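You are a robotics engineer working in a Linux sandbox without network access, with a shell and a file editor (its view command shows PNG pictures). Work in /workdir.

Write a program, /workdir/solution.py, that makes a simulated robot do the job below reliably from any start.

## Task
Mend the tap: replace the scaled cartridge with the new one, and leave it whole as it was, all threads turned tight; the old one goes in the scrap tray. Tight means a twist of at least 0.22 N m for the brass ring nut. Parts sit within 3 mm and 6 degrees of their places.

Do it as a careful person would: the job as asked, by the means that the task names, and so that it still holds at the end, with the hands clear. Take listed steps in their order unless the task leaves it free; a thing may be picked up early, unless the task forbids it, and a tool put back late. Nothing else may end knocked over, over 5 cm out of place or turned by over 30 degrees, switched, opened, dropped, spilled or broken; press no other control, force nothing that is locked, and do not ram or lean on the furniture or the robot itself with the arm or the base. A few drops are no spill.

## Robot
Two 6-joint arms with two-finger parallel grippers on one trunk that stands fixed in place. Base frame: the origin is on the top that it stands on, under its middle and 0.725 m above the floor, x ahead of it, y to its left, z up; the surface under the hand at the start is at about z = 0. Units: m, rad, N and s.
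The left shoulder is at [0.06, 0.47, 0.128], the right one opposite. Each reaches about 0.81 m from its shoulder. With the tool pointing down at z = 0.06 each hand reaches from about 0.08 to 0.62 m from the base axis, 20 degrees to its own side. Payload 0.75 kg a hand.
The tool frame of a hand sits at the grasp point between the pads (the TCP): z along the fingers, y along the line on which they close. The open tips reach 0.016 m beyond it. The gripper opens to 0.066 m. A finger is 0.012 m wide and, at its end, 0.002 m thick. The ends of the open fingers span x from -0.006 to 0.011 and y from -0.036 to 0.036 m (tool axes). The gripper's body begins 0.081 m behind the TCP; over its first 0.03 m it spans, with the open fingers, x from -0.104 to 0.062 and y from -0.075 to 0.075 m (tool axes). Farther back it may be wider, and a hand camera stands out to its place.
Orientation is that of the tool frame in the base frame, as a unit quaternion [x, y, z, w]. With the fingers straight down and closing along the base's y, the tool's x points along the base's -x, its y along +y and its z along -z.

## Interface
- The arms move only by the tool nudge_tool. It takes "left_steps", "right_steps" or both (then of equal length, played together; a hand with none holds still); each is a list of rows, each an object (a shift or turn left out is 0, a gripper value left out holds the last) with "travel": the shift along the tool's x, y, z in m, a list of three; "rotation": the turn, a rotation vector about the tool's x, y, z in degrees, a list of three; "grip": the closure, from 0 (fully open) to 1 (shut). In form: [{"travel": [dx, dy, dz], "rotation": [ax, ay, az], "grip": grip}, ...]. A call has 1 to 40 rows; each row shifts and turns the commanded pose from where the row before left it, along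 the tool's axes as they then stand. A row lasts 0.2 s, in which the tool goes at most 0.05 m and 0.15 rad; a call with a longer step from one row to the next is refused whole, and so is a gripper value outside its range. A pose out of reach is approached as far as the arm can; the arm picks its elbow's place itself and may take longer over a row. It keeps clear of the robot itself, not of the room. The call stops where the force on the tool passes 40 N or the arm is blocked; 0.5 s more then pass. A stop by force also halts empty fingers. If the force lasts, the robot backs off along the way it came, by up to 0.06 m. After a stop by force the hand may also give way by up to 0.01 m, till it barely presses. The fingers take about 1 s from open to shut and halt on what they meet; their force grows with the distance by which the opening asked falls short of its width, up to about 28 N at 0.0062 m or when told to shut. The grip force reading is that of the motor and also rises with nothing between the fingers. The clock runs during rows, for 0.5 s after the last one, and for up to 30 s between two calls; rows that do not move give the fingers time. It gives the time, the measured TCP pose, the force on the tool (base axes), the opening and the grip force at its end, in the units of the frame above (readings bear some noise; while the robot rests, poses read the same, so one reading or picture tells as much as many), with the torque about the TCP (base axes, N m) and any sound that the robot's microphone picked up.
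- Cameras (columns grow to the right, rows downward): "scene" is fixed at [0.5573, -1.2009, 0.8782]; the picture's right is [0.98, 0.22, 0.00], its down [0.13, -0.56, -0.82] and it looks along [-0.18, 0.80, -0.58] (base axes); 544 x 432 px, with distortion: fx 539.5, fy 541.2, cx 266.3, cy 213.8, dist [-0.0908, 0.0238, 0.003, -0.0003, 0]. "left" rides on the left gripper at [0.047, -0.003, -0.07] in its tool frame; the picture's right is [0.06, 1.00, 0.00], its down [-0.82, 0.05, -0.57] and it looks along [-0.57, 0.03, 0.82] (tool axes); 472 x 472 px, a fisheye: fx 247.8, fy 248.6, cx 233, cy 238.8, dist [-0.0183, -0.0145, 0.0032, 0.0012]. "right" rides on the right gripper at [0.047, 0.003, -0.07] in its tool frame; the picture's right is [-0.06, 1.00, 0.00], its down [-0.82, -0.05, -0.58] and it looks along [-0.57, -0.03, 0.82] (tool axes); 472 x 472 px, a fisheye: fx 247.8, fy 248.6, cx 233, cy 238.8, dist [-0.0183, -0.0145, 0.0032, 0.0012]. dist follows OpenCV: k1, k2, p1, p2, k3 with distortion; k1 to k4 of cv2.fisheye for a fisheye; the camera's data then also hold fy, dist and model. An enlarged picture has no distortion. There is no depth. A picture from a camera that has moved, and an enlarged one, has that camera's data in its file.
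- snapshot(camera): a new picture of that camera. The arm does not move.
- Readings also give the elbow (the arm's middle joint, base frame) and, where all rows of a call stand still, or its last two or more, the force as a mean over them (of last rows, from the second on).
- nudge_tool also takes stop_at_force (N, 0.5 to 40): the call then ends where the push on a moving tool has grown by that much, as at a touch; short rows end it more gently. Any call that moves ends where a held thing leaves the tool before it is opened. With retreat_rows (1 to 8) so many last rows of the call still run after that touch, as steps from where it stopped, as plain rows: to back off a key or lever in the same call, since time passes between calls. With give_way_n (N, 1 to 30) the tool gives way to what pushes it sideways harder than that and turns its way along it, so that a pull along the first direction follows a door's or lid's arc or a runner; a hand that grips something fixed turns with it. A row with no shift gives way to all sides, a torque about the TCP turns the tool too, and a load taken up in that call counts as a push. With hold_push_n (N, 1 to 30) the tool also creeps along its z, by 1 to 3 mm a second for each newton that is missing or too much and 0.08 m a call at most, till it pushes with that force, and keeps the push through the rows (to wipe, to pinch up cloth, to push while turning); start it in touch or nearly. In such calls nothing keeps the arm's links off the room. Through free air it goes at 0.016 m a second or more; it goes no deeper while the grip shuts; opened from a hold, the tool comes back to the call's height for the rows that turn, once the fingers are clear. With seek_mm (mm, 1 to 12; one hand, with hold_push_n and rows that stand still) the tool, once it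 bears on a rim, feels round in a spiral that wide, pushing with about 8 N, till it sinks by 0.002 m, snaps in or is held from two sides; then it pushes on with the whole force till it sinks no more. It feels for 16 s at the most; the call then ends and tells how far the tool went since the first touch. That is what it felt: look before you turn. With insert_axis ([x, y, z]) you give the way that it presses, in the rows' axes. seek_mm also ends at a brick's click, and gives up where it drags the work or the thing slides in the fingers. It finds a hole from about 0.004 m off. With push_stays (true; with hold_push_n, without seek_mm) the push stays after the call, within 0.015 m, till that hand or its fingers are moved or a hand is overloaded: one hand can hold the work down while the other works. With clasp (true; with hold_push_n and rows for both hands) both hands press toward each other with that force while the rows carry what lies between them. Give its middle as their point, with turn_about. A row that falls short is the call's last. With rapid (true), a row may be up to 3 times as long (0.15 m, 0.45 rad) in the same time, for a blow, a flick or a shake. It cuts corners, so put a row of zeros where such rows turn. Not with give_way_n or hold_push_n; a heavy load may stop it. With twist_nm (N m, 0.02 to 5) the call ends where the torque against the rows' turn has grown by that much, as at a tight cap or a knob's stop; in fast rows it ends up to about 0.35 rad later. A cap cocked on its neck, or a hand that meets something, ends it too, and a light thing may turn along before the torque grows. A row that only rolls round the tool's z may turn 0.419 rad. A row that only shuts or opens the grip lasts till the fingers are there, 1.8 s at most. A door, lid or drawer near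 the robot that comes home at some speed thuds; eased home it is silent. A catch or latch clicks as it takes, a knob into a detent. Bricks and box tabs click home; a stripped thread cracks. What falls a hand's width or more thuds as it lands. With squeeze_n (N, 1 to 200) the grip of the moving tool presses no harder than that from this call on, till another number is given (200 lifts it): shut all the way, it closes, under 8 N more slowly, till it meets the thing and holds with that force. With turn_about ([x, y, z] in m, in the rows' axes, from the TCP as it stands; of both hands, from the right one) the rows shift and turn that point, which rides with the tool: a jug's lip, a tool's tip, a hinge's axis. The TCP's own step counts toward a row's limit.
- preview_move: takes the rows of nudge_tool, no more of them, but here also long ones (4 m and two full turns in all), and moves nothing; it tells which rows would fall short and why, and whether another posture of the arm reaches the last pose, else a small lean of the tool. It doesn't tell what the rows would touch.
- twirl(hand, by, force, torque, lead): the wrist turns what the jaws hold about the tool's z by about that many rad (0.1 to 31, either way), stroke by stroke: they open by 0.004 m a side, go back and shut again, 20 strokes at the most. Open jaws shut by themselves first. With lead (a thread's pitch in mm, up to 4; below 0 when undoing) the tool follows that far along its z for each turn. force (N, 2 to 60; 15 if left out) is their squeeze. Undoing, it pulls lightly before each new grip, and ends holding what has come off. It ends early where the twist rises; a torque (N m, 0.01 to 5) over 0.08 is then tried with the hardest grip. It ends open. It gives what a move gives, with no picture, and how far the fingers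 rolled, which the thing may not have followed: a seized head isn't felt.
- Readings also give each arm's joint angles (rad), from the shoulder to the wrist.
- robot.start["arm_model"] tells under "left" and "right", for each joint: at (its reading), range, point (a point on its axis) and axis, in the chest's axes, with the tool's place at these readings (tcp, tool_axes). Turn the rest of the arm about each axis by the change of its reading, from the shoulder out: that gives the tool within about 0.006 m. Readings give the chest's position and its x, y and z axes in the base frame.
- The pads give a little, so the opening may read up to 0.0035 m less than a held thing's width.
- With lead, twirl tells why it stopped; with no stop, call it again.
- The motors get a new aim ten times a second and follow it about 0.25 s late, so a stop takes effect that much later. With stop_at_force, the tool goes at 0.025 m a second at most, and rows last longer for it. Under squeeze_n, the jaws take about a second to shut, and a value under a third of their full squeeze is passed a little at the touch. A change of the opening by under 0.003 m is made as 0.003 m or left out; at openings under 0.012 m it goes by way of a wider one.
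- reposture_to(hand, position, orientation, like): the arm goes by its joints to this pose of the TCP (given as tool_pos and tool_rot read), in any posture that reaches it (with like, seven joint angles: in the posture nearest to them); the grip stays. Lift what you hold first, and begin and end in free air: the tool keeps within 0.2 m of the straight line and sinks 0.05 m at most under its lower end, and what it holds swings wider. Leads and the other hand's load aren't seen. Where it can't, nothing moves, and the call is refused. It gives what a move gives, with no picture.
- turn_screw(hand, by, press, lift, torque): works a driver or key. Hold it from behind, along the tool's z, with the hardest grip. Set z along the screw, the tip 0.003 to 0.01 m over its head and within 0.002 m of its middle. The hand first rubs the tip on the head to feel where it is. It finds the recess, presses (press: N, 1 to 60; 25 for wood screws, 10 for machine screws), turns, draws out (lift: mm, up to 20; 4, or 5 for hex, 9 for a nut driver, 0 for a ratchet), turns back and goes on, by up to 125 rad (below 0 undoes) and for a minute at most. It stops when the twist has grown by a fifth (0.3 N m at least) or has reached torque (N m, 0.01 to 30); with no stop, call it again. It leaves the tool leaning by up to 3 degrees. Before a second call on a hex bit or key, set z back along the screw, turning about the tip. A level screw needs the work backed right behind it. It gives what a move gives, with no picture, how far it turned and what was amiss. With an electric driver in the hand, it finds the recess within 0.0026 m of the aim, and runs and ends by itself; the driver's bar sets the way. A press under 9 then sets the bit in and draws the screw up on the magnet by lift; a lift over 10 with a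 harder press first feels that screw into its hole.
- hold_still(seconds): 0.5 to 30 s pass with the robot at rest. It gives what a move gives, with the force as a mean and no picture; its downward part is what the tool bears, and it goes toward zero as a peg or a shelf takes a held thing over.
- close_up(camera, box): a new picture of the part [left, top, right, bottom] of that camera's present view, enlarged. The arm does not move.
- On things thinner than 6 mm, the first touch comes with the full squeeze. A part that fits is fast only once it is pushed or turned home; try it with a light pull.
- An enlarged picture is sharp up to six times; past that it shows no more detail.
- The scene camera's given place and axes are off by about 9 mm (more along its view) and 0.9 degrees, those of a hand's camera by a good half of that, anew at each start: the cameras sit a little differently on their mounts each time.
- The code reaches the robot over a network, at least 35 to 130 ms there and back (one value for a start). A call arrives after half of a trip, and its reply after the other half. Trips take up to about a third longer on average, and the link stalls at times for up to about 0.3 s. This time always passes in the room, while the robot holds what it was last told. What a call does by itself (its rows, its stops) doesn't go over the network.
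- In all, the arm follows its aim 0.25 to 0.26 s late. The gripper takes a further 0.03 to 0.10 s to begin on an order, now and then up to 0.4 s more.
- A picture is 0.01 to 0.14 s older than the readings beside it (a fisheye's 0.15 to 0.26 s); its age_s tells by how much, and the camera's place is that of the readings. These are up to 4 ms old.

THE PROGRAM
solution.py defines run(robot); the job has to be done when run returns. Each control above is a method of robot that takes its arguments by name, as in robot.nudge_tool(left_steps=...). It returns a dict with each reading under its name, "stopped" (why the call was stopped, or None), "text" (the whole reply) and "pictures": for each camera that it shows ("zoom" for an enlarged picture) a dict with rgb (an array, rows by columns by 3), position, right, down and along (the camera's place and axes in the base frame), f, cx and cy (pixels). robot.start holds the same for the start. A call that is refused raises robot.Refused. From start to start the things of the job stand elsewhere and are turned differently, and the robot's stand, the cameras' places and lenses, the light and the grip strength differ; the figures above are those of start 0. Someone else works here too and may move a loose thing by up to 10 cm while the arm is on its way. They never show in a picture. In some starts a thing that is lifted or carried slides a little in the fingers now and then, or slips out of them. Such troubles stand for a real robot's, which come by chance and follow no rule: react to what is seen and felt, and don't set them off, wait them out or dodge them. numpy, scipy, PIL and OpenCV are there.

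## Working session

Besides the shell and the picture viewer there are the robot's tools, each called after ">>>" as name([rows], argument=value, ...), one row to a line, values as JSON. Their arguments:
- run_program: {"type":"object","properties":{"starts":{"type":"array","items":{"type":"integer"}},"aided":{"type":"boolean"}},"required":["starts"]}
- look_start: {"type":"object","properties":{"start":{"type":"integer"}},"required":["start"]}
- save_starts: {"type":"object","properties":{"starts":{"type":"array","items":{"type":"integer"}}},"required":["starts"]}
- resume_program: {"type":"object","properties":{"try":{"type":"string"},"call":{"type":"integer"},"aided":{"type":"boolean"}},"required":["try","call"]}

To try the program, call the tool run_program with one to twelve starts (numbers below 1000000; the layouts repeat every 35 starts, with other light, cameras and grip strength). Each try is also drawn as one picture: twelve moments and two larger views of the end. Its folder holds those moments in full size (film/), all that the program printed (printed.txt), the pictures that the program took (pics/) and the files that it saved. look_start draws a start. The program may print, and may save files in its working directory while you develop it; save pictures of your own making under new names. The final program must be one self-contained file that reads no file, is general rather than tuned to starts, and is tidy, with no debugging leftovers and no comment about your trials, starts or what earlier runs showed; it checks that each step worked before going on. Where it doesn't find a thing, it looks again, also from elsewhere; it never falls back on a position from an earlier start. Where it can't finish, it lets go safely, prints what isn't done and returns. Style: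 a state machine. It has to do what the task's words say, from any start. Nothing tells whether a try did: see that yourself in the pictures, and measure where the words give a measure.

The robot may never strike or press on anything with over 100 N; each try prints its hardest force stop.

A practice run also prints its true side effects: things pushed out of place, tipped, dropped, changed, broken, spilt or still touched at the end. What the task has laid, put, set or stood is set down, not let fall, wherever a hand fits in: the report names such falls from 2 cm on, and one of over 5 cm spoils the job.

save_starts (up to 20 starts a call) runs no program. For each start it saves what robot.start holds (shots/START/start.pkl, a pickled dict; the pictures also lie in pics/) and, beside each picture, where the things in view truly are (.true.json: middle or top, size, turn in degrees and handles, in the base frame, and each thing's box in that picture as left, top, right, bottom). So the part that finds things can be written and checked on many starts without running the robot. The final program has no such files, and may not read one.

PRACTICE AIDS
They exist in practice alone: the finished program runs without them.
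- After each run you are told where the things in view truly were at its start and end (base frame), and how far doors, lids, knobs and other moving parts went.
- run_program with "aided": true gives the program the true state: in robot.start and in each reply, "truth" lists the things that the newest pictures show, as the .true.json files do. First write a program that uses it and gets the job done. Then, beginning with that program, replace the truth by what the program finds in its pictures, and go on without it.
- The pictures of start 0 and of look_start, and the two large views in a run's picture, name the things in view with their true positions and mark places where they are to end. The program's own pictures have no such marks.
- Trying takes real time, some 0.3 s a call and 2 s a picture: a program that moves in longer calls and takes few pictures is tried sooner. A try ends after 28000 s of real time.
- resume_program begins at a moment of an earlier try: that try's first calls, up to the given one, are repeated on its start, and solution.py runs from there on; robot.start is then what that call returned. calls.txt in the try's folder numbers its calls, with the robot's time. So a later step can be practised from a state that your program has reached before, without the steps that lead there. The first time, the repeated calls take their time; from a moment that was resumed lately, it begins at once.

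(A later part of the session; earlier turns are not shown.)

```bash
cd /workdir && wc -l src/*.py && cat tools/mk
```

```text
  311 src/p1_base.py
  275 src/p2_arm.py
  220 src/p3_parts.py
  497 src/p4_scene.py
  580 src/p5_job.py
 1883 total
#!/bin/bash
cd /workdir; if [ "$1" = final ]; then cat src/p*.py > solution.py; else cat src/p*.py dev/spy.py $1 > solution.py; fi; python -m pyflakes solution.py 2>/dev/null | head; python -c "import ast;ast.parse(open('solution.py').read())"
```

```bash
cd /workdir && cat src/p5_job.py | head -520
```

```text
# ---------------------------------------------------------------- handling parts

class Hand:
    """Takes, carries and puts parts, and checks that it has them."""

    def __init__(self, arm, scene):
        self.arm, self.scene = arm, scene
        self.missed = False       # whether the first choice of grasp on a toppled cartridge has just failed

    # --- taking

    def approaches(self, part, frame):
        """Orientations of the tool that take a part across its width, each with a cost."""
        if part in CARTRIDGES and not upright(frame):
            return self.approaches_to_stem(frame)
        if on_side(frame):
            yaws = [(heading(frame[:, 2]) + half, 0) for half in (0, np.pi)]
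        elif part is LEVER:
            turns = (0, 0.6, -0.6) if upright(frame) else (0,)
            yaws = [(yaw_of(frame) + half + turn, half + abs(turn)) for half in (0, np.pi) for turn in turns]
        else:
            yaws = [(self.arm.bearing(frame[:, 3]) + turn, abs(turn)) for turn in np.arange(-2.4, 2.5, 0.3)]
        axis = UP if on_side(frame) else frame[:3, 2]
        rated = [(down(yaw, lean), 0.1 * cost) for yaw, cost in yaws for lean in LEANS]
        return [(rotation, cost + np.arccos(min(abs(rotation[:, 2] @ axis), 1.0))) for rotation, cost in rated]

    def approaches_to_stem(self, frame):
        """The same for a cartridge on its side. Best are those along its stem, for they can stand it up."""
        for turn, lean, sign in product(np.linspace(-1.5, 1.5, 13) * SKEW, LEANS, (1, -1)):
            fingers = down(self.arm.bearing(frame[:, 3]) + turn, lean)[:, 2]
            across = sign * unit(np.cross(fingers, frame[:3, 2]))
            rotation = np.c_[np.cross(across, fingers), across, fingers]
            if abs(across[2]) < 0.35 and lean_of(rotation) > -0.35:
                slant = abs(lean_of(frame[:3, :3].T @ rotation))
                yield rotation, abs(across[2]) + 0.1 * abs(turn) + (slant if slant < 0.85 else 1.5 + lean)

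    def grasps(self, part, frame):
        """Poses of the tool, within the arm's reach, that take the part where it is, each with a cost."""
        arm = self.arm
        for rotation, cost in self.approaches(part, frame):
            goal = pose(rotation, part.pads(frame)) @ pose(place=-PAD)
            at_tap = raised(self.scene.tap, part.seat) @ inv(frame) @ goal
            if arm.suits(goal) and not (part is LEVER and right_way_up(frame) and abs(arm.roll(at_tap)) > ROLL - 0.2):
                yield goal, cost

    def best_grasp(self, part, frame):
        """The tool's pose and the fingers' opening that keep clearest of all else."""
        points = self.scene.obstacles(part)
        rated = [(cost - 10 * opening + 200 * max(0.012 - clearance(goal, opening, points), 0), goal, opening)
                 for goal, cost in self.grasps(part, frame)
                 for opening in np.minimum(part.width + np.array([0.012, 0.03]), OPEN)]
        if not rated:
            raise Trouble(f"the {part.name} is out of reach")
        return min(rated, key=lambda rating: rating[0])[1:]

    def body_grasp(self, part, frame):
        """The same for a toppled cartridge whose stem cannot be got at: across its body, or from end to end."""
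        points, yaw = self.scene.obstacles(part), heading(frame[:, 2])
        holds = [(apply(frame, 0.012 * UP) - 0.002 * UP, 0.045), (apply(frame, 0.021 * UP) + 0.009 * UP, 0.054)] * 2
        grasps = [(pose(down(yaw + quarter * np.pi / 2, lean), tips) @ pose(place=-TIP), opening)
                  for lean in (0.0, 0.25, -0.25) for quarter, (tips, opening) in enumerate(holds)]
        return max(grasps, key=lambda grasp: (self.arm.suits(grasp[0]), min(clearance(*grasp, points), 0.006)))

    def close_on(self, part, frame, goal, widths=None):
        """From right above the goal, come down to it and shut the fingers on the part."""
        arm = self.arm
        arm.descend(raised(goal, part.height - part.hold + 0.011), fine=0.004)
        arm.trim(goal, within=0.0015)
        arm.descend(raised(goal, 0.0005), fine=0.0015)
        if arm.height() > goal[2, 3] + (0.003 if upright(frame) else 0.007):
            raise Trouble(f"the fingers met something over the {part.name}")
        arm.open_to(0.0)
        least, most = widths or (part.width - 0.0025, part.width + 0.0025)
        if not least < arm.gap < most:
            raise Trouble(f"the fingers did not get the {part.name}")
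        arm.part, arm.grasp = part, inv(arm.tool()) @ frame
        arm.grasp[1, 3] = (inv(goal) @ frame)[1, 3]

    def take_on_tap(self, part, foot, yaw, lean=0.0, pad=PAD):
        """Shut the fingers on a part of the tap whose foot is at this height."""
        arm, scene = self.arm, self.scene

        def goal():
            return pose(down(yaw, lean), apply(scene.tap, (foot + part.hold) * UP)) @ pose(place=-pad)

        arm.open_to(OPEN)
        arm.travel(raised(goal(), 0.055))
        scene.check_tap()
        self.close_on(part, raised(scene.tap, foot), goal())

    def draw_off(self, limit):
        """Pull the gripped part off the tap. False if it stays there."""
        arm, part = self.arm, self.arm.part
        if not arm.pull(part.rim - part.seat + 0.006, limit):
            self.check()
            arm.ease()
            return False
        del self.scene.fitted[part]
        self.scene.unseen.discard(part)
        arm.move(arm.within_reach(at_height(arm.tool(), TRAVEL)), 0.008)
        self.check()
        return True

    def pull_off(self, part, yaw, lean=0.0):
        self.scene.unseen.add(part)       # unless it comes off in the fingers
        self.take_on_tap(part, self.scene.fitted[part], yaw, lean)
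        if not self.draw_off(35):
            raise Trouble(f"the {part.name} did not come off")

    def take_up(self, part, goal, opening, widths=None):
        """Take up a loose part as it rests, with the tool at about the goal."""
        arm, scene = self.arm, self.scene
        guess = scene.loose[part]
        arm.open_to(OPEN)
        arm.travel(raised(goal, 0.055))
        frame = scene.locate(part, guess)
        if frame is None:
            scene.search(part)
            frame = scene.where(part)
            if norm(part.pads(frame) - part.pads(guess)) > 0.008:
                raise Trouble(f"the {part.name} was not where it had been")
            arm.travel(raised(goal, 0.055))
        scene.loose[part] = frame
        change = norm(frame - guess, axis=0)
        if change[2] > 0.4 or part is LEVER and change[0] > 0.15:
            raise Trouble(f"the {part.name} has been turned")
        arm.open_to(opening)
        self.close_on(part, frame, pose(place=part.pads(frame) - part.pads(guess)) @ goal, widths)
        del scene.loose[part]
        arm.move(raised(arm.tool(), 0.04), 0.008)
        self.check()

    def take_up_toppled(self, part, frame):
        """Take up a toppled cartridge by its stem or, where that is hemmed in, by its body; after a miss, the other."""
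        by_stem = self.best_grasp(part, frame)
        hemmed_in = clearance(*by_stem, self.scene.obstacles(part)) < 0
        by_body, self.missed = hemmed_in != self.missed, not self.missed
        if by_body:
            self.take_up(part, *self.body_grasp(part, frame), widths=(0.028, 0.046))
        else:
            self.take_up(part, *by_stem)
        self.missed = False

    def pick_up(self, part):
        """Get a loose part into the fingers from above. One that has fallen over is stood up first."""
        for _ in range(4):
            if self.arm.part is None:
                frame = self.scene.where(part)
                if part in CARTRIDGES and not upright(frame):
                    self.take_up_toppled(part, frame)
                else:
                    self.take_up(part, *self.best_grasp(part, frame))
            if self.holds_from_above():
                return
            self.park()
        raise Trouble(f"the {part.name} could not be stood up")

    # --- holding

    def holds(self):
        return self.arm.part is not None and self.arm.gap > 0.45 * self.arm.part.width

    def check(self):
        """Make sure that the part is still held, and see how it lies. True if the fingers have it squarely."""
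        arm, part = self.arm, self.arm.part
        if not self.holds():
            raise Trouble(f"the {part.name} has left the fingers")
        seen = self.scene.in_hand() if self.holds_from_above() else None
        if seen is None:
            return False
        arm.grasp, pads = seen, apply(inv(seen), PAD)
        return abs(arm.gap - part.width) < 0.002 and norm(pads[:2]) < 0.005 and pads[2] < part.height + 0.004

    def foot(self):
        return (self.arm.tool() @ self.arm.grasp)[:3, 3]

    def slant(self):
        """The lean that the tool has when the held part is upright."""
        axis = self.arm.grasp[:3, 2]
        return np.arctan2(np.copysign(norm(axis[:2]), -axis[0]), -axis[2])

    def holds_from_above(self):
        return -0.4 < self.slant() < 1.1

    def standing(self, place):
        """The held part's pose, upright on the place and turned to suit the arm."""
        return pose(turned(self.arm.bearing(place) - yaw_of(inv(self.arm.grasp))), place)

    # --- putting

    def let_go(self):
        """Open the fingers and draw them up clear."""
        arm = self.arm
        arm.ease()
        arm.open_to(min(arm.gap + 0.03, OPEN))
        arm.part = None
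        arm.move(arm.within_reach(at_height(arm.tool(), min(arm.height() + 0.06, 0.3))), 0.012)
        arm.open_to(OPEN)

    def lower(self, rest, slack=0.012):
        """From high over it, lower the held part to about this pose, until it rests. Gives its pose then."""
        arm, place = self.arm, rest[:3, 3]
        goal = rest @ inv(arm.grasp)
        for _ in range(8):
            if not arm.reaches(raised(goal, 0.04)):
                goal = pose(about(-0.06 * goal[:3, 1]), place) @ pose(place=-place) @ goal
        arm.move(arm.within_reach(raised(goal, 0.07)))
        arm.descend(raised(goal, -0.02), arm.grasp[:3, 3], coarse=0.005)
        foot = self.foot()
        if foot[2] > place[2] + slack or not self.holds():
            self.scene.avoid(place)
            raise Trouble(f"the {arm.part.name} could not be set down")
        return pose(rest[:3, :3], [*foot[:2], place[2]])

    def leave(self, rest):
        """Let go of the part, which rests at about this pose, and see that it is there."""
        scene, part = self.scene, self.arm.part
        scene.loose[part] = rest
        self.let_go()
        frame = scene.locate(part, rest)
        if frame is None:
            scene.search(part)
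        else:
            scene.loose[part] = frame

    def set_down(self, place):
        """Stand the held part on the place."""
        self.arm.travel(raised(self.standing(place) @ inv(self.arm.grasp), 0.075))
        self.check()
        self.leave(self.lower(self.standing(place)))

    def lower_leaning(self, place, yaw, lean):
        """Rest the held part on the place, whichever way up it is with the fingers at this yaw and lean."""
        arm = self.arm
        frame = pose(down(yaw, lean), place) @ pose(place=-PAD) @ arm.grasp
        rest = raised(frame, place[2] - lowest(arm.part, frame))
        arm.travel(raised(rest @ inv(arm.grasp), 0.075))
        return self.lower(rest, slack=0.03)

    def turn_over(self):
        """Right the held nut, dome or lever by quarter turns, and leave it on the board.

        For each one it is pressed on the board while the fingers swing round it, then lifted and swung back.
        The lever's handle goes over the top."""
        arm, scene, part = self.arm, self.scene, self.arm.part
        frame, (place, yaw) = arm.tool() @ arm.grasp, scene.swing_spot()
        rising = -frame[:2, 0] if part is LEVER else frame[:2, 2]
        first, last = SWING if rising @ arm.tool()[:2, 0] > 0 else SWING[::-1]
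        tilt = wrap(4 * (lean_of(arm.tool()) - self.slant())) / 4
        rest = self.lower_leaning(place, yaw, lean_of(arm.tool()) - tilt)
        for _ in range(1 - round(frame[2, 2])):
            arm.swing(first)
            rest = self.lower_leaning(place, yaw, last)
        scene.loose[part] = rest
        self.let_go()
        scene.search(part)

    def stand_up(self):
        """Stand the held cartridge on the board. Held crosswise, it is first laid down and taken along its stem."""
        arm, scene, part = self.arm, self.scene, self.arm.part
        place, yaw = scene.swing_spot()
        if abs(self.slant()) > 0.8:
            lying = pose(place=place + 0.03 * turned(yaw)[:, 0]) @ toppled(part, yaw)
            lying = lying @ pose(turned(-heading(inv(arm.grasp)[:, 2])))
            arm.travel(raised(lying @ inv(arm.grasp), 0.075))
            self.leave(self.lower(lying))
            self.take_up(part, pose(down(yaw, SWING[0]), part.pads(scene.where(part))) @ pose(place=-PAD), 0.04)
        self.leave(self.lower_leaning(place, yaw, self.slant()))

    def park(self):
        """Put the held part, if any, upright on a free place of the board."""
        if self.arm.part is None:
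            return
        if self.holds_from_above():
            self.set_down(self.scene.free_spot())
        elif self.arm.part in CARTRIDGES:
            self.stand_up()
        else:
            self.turn_over()

    def lay_down(self):
        """Leave the held part, if any, on the board as it lies in the fingers."""
        if self.holds():
            place = self.scene.free_spot()
            self.lower_leaning(place, self.arm.bearing(place), 0.0)
            self.let_go()

    def put_on_tap(self):
        """Lower the held part into its place in the tap and let go."""
        arm, scene, part = self.arm, self.scene, self.arm.part

        def seated():
            seat = raised(scene.tap, part.seat)
            return (seat if part is LEVER else self.standing(seat[:3, 3])) @ inv(arm.grasp)

        clear = (part.rim if part is NEW else LEVER.rim) + 0.025 - part.seat
        arm.travel(raised(seated(), clear))
        if not self.check():
            self.park()
            raise Trouble(f"the {part.name} lay badly in the fingers")
        scene.check_tap()
        goal, tip, arm.snapped = seated(), arm.grasp[:3, 3], False
        arm.move(raised(goal, clear - 0.005), 0.005)
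        poised = raised(goal, part.rim - part.seat + 0.003)
        if arm.descend(poised, tip, fine=0.0015):
            arm.trim(poised, tip, 0.0005)
            arm.descend(raised(poised, -0.009), tip, fine=0.0015, coarse=0.0015)
        if self.holds() and self.foot()[2] > max(part.rim - 0.004, part.seat + 0.002):
            arm.ease()
            arm.seek()
        borne = not arm.descend(raised(goal, -0.01), tip, part.push, 0.003, 0.003, gain=0.2)
        if part is not NEW:       # the tap now hides most of a cartridge
            self.check()
        if not (borne and self.holds()) or self.foot()[2] > part.seat + 0.006:
            raise Trouble(f"the {part.name} did not go in")
        scene.fitted[part] = part.seat
        if part is LEVER:
            self.align_lever()
        self.let_go()

    def align_lever(self):
        """Turn the held lever on its stem until it is in line with the spout."""
        arm = self.arm
        arm.ease()
        for _ in range(3):
            askew = wrap(yaw_of(arm.tool() @ arm.grasp) - yaw_of(self.scene.tap))
            if abs(askew) > 0.025:
                arm.spin(askew, 0.03)
                self.check()

    def press_home(self, part, gap):
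        """Press on the part's top with the fingertips, until it snaps in or bears a firm push."""
        arm, top = self.arm, apply(self.scene.tap, (part.seat + part.height) * UP)
        goal = pose(down(arm.bearing(top)), top) @ pose(place=-TIP)
        arm.travel(raised(goal, 0.03))
        arm.open_to(gap)
        arm.descend(raised(goal, 0.005), TIP)
        arm.trim(goal, TIP)
        arm.descend(raised(goal, -0.004), TIP)
        push = 0.0
        while not (arm.snapped or arm.stopped) and arm.borne < 34 and push < 45:
            if abs(arm.height() - goal[2, 3]) > 0.004:
                break
            arm.push_more(3.0)
            push += 3.0
        if not arm.stopped:
            arm.push_more(-push)
        arm.move(raised(arm.tool(), 0.04), 0.008)
        arm.open_to(OPEN)


class Wrench:
    """Turns the ring nut with the fingers, stroke by stroke."""

    def __init__(self, hand):
        self.hand, self.arm, self.scene = hand, hand.arm, hand.scene
        self.foot = NUT_HOME      # the nut's height, reckoned from its turns
        self.idle = 0.0           # the twist that the wrist's own friction takes

    def grip(self, roll):
        """Take the nut afresh with the wrist at this roll."""
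        arm, tap = self.arm, self.scene.tap
        yaw = arm.bearing(tap[:, 3]) - roll
        if arm.part is None:
            return self.hand.take_on_tap(NUT, self.foot, yaw, pad=PAD * UP)
        arm.open_to(OPEN)
        arm.part = None
        goal = pose(down(yaw), apply(tap, (self.foot + NUT.hold + PAD[2]) * UP))
        arm.move(raised(arm.tool(), 0.03), 0.012)
        arm.spin(arm.joints(goal)[5] - arm.q[5], 0.35)
        self.idle = abs(arm.mean_twist())
        self.hand.close_on(NUT, raised(tap, self.foot), goal)

    def turn(self, angle, step, **options):
        """Turn the gripped nut, clockwise if the angle is above zero."""
        arm, before = self.arm, self.arm.q[5]
        arm.spin(angle, step, PITCH, **options)
        self.foot = np.clip(self.foot - PITCH * (arm.q[5] - before) / (2 * np.pi), NUT_HOME, NUT.seat)
        if not self.hand.holds() or norm(arm.miss(self.scene.tap, ORIGIN)) > 0.008:
            raise Trouble("the fingers slid off the nut")

    def undo(self):
        """Unscrew the nut and lift it off."""
        self.grip(STROKE / 2)
        for _ in range(8):
            if self.foot >= NUT.seat and self.hand.draw_off(13):
                return
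            if self.arm.q[5] < 0:
                self.grip(STROKE / 2)
            self.turn(-STROKE, 0.15)
        raise Trouble("the nut did not come off")

    def run_down(self):
        """Screw the nut on until it is tight. False if it does not get so."""
        for _ in range(8):
            self.grip(-STROKE / 2)
            self.turn(STROKE, 0.06, twist_nm=0.18)
            if self.arm.stopped and self.pull_tight():
                return self.foot < NUT_HOME + PITCH
        return False

    def pull_tight(self):
        """With a fresh grip, turn on in small steps until the twist is well over tight."""
        arm, most = self.arm, 0.0
        self.grip(arm.roll(arm.tool()) % (np.pi / 6) - np.pi / 3 * np.sign(arm.q[5]))
        for _ in range(12):
            self.turn(0.03, 0.04)
            most = max(most, arm.mean_twist() - max(self.idle, 0.1))
            if most > 1.55 * TIGHT:
                break
        arm.spin(-most / STIFFNESS[5], 0.1)
        return most > 1.25 * TIGHT


# ---------------------------------------------------------------- the job

class Job:
    """The state machine. Each state is a method that checks its own work and names the next state.

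    A state that fails is tried again after recover(), which brings up to date where the tap and the parts are."""

    def __init__(self, robot):
        self.robot = robot
        self.arm = Arm(robot, "right")
        self.scene = Scene(self.arm)
        self.hand = Hand(self.arm, self.scene)
        self.wrench = Wrench(self.hand)

    def run(self):
        state, failures, troubled = self.make_room, Counter(), False
        while state is not None:
            try:
                if troubled:
                    self.recover()
                state, troubled = state(), False
            except (Trouble, self.robot.Refused) as trouble:
                failures[state], troubled = failures[state] + 1, True
                if failures[state] == ATTEMPTS:
                    return self.give_up(state, trouble)
        print("The tap is mended, and the scaled cartridge is in the scrap tray.")

    def back_off(self):
        """Get the hand up clear: with a free part that it holds, without one that sits in the tap."""
        arm, scene, part = self.arm, self.scene, self.arm.part
        if self.hand.holds() and part not in scene.fitted:
            if arm.pull(np.clip(TRAVEL - arm.height(), 0.0, 0.04), 25):
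                return
        if part is not None and not (self.hand.holds() and part in scene.fitted):
            scene.loose[part] = pose(place=[*arm.tool()[:2, 3], BOARD])
            scene.unseen.add(part)
        self.hand.let_go()

    def recover(self):
        self.back_off()
        if self.scene.grey is not None:
            self.scene.follow_tap()
            for part in list(self.scene.unseen):
                self.scene.search(part)

    def give_up(self, state, trouble):
        for step in (self.back_off, self.hand.park, self.hand.lay_down, self.back_off):
            with suppress(Trouble, self.robot.Refused):
                step()
        print(f"Not done: the step '{state.__name__.replace('_', ' ')}' and all after it, because {trouble}.")

    # --- finding things

    def make_room(self):
        other = Arm(self.robot, "left")
        rest = pose(down(0.0), other.shoulder + [0.22, -0.02, 0.17])
        if other.tool()[1, 3] < rest[1, 3] - 0.1:
            other.move(rest)
        return self.find_the_tap

    def find_the_tap(self):
        self.scene.find_tap()
        self.scene.calibrate()
        return self.look_round

    def look_round(self):
        self.scene.survey()
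        if self.scene.tray is None:
            self.scene.find_tray()
        if NEW not in self.scene.loose:
            self.scene.search(NEW)
        return self.take_lever_off

    # --- taking the tap apart

    def bearing(self):
        return self.arm.bearing(self.scene.tap[:, 3])

    def take_lever_off(self):
        if LEVER in self.scene.fitted:
            self.hand.pull_off(LEVER, yaw_of(self.scene.tap))
        self.hand.park()
        return self.take_dome_off

    def take_dome_off(self):
        if DOME in self.scene.fitted:
            self.hand.pull_off(DOME, self.bearing())
        self.hand.park()
        return self.take_nut_off

    def take_nut_off(self):
        if NUT in self.scene.fitted:
            self.wrench.undo()
        self.hand.park()
        return self.scrap_old_cartridge

    def scrap_old_cartridge(self):
        hand, scene = self.hand, self.scene
        scene.find_tray()
        if OLD in scene.fitted:
            hand.pull_off(OLD, self.bearing(), abs(lean_of(hand.best_grasp(OLD, scene.tray)[0])))
        hand.pick_up(OLD)
        hand.set_down(scene.tray[:3, 3])
        if not scene.in_tray(OLD):
```

```bash
cd /workdir && sed -n 520,600p src/p5_job.py; cat dev/f7.py; tools/mk dev/f7.py
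```

```text
        if not scene.in_tray(OLD):
            raise Trouble("the scaled cartridge is not in the tray")
        return self.put_new_cartridge_in

    # --- putting it together

    def fit(self, part):
        """Put the part in its place unless it is there, and see it there."""
        scene = self.scene
        if part not in scene.fitted:
            self.hand.pick_up(part)
            self.hand.put_on_tap()
        frame = scene.on_tap(part)
        if frame is None:
            scene.unseen.add(part)
            raise Trouble(f"the {part.name} is not seen in its place")
        return frame

    def snap_on(self, part, gap):
        self.hand.press_home(part, gap)
        if not self.arm.snapped:
            self.hand.pull_off(part, yaw_of(self.scene.tap))
            raise Trouble(f"the {part.name} did not snap in")

    def put_new_cartridge_in(self):
        self.fit(NEW)
        return self.screw_nut_on

    def screw_nut_on(self):
        self.fit(NUT)
        if not self.wrench.run_down():
            self.wrench.undo()
            raise Trouble("the nut did not come tight at the end of its thread")
        self.hand.let_go()
        self.scene.check_tap()
        return self.put_dome_on

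    def put_dome_on(self):
        self.fit(DOME)
        self.snap_on(DOME, 0.03)
        self.fit(DOME)
        return self.put_lever_on

    def put_lever_on(self):
        self.align_lever(np.radians(3))
        self.snap_on(LEVER, 0.0)
        self.align_lever(np.radians(4.5))
        return self.draw_back

    def align_lever(self, within):
        yaw = yaw_of(self.fit(LEVER))
        if abs(wrap(yaw - yaw_of(self.scene.tap))) > within:
            self.hand.pull_off(LEVER, yaw)
            raise Trouble("the lever was not in line with the spout")

    def draw_back(self):
        self.arm.travel(self.scene.over_tap(0.0, [-0.05, 0.0, 0.28]))


def run(robot):
    Job(robot).run()
# test: cartridges dropped on the way, near the plate's edge; ends after NEW is in
_rng=np.random.default_rng(); _left={OLD:2,NEW:2}; _pick=Hand.pick_up
def _pk(self,part):
    _pick(self,part); a,s=self.arm,self.scene; log('=== HELD',part.name)
    if _left.get(part):
        _left[part]-=1; k=_rng.uniform(.04,.11); way=turned(_rng.uniform(-.6,.2))@unit((s.tray-s.tap)[:3,3]*LEVEL)
        goal=self.standing(s.tap[:3,3]+k*way)@inv(a.grasp)
        a.travel(at_height(goal,TRAVEL)); a.open_to(a.gap+.006); a.nudge([row()]*2); a.open_to(0.); log('=== DROP',round(k,2)); raise Trouble('injected')
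Hand.pick_up=_pk; ATTEMPTS=8
Job.screw_nut_on=lambda self: None
_hook(Hand,'body_grasp',lambda self,r,part,frame: log('=== BODY',r[1],round(1000*clearance(*r,self.scene.obstacles(part)),1),'stem',round(1000*clearance(*self.best_grasp(part,frame),self.scene.obstacles(part)),1)))
```

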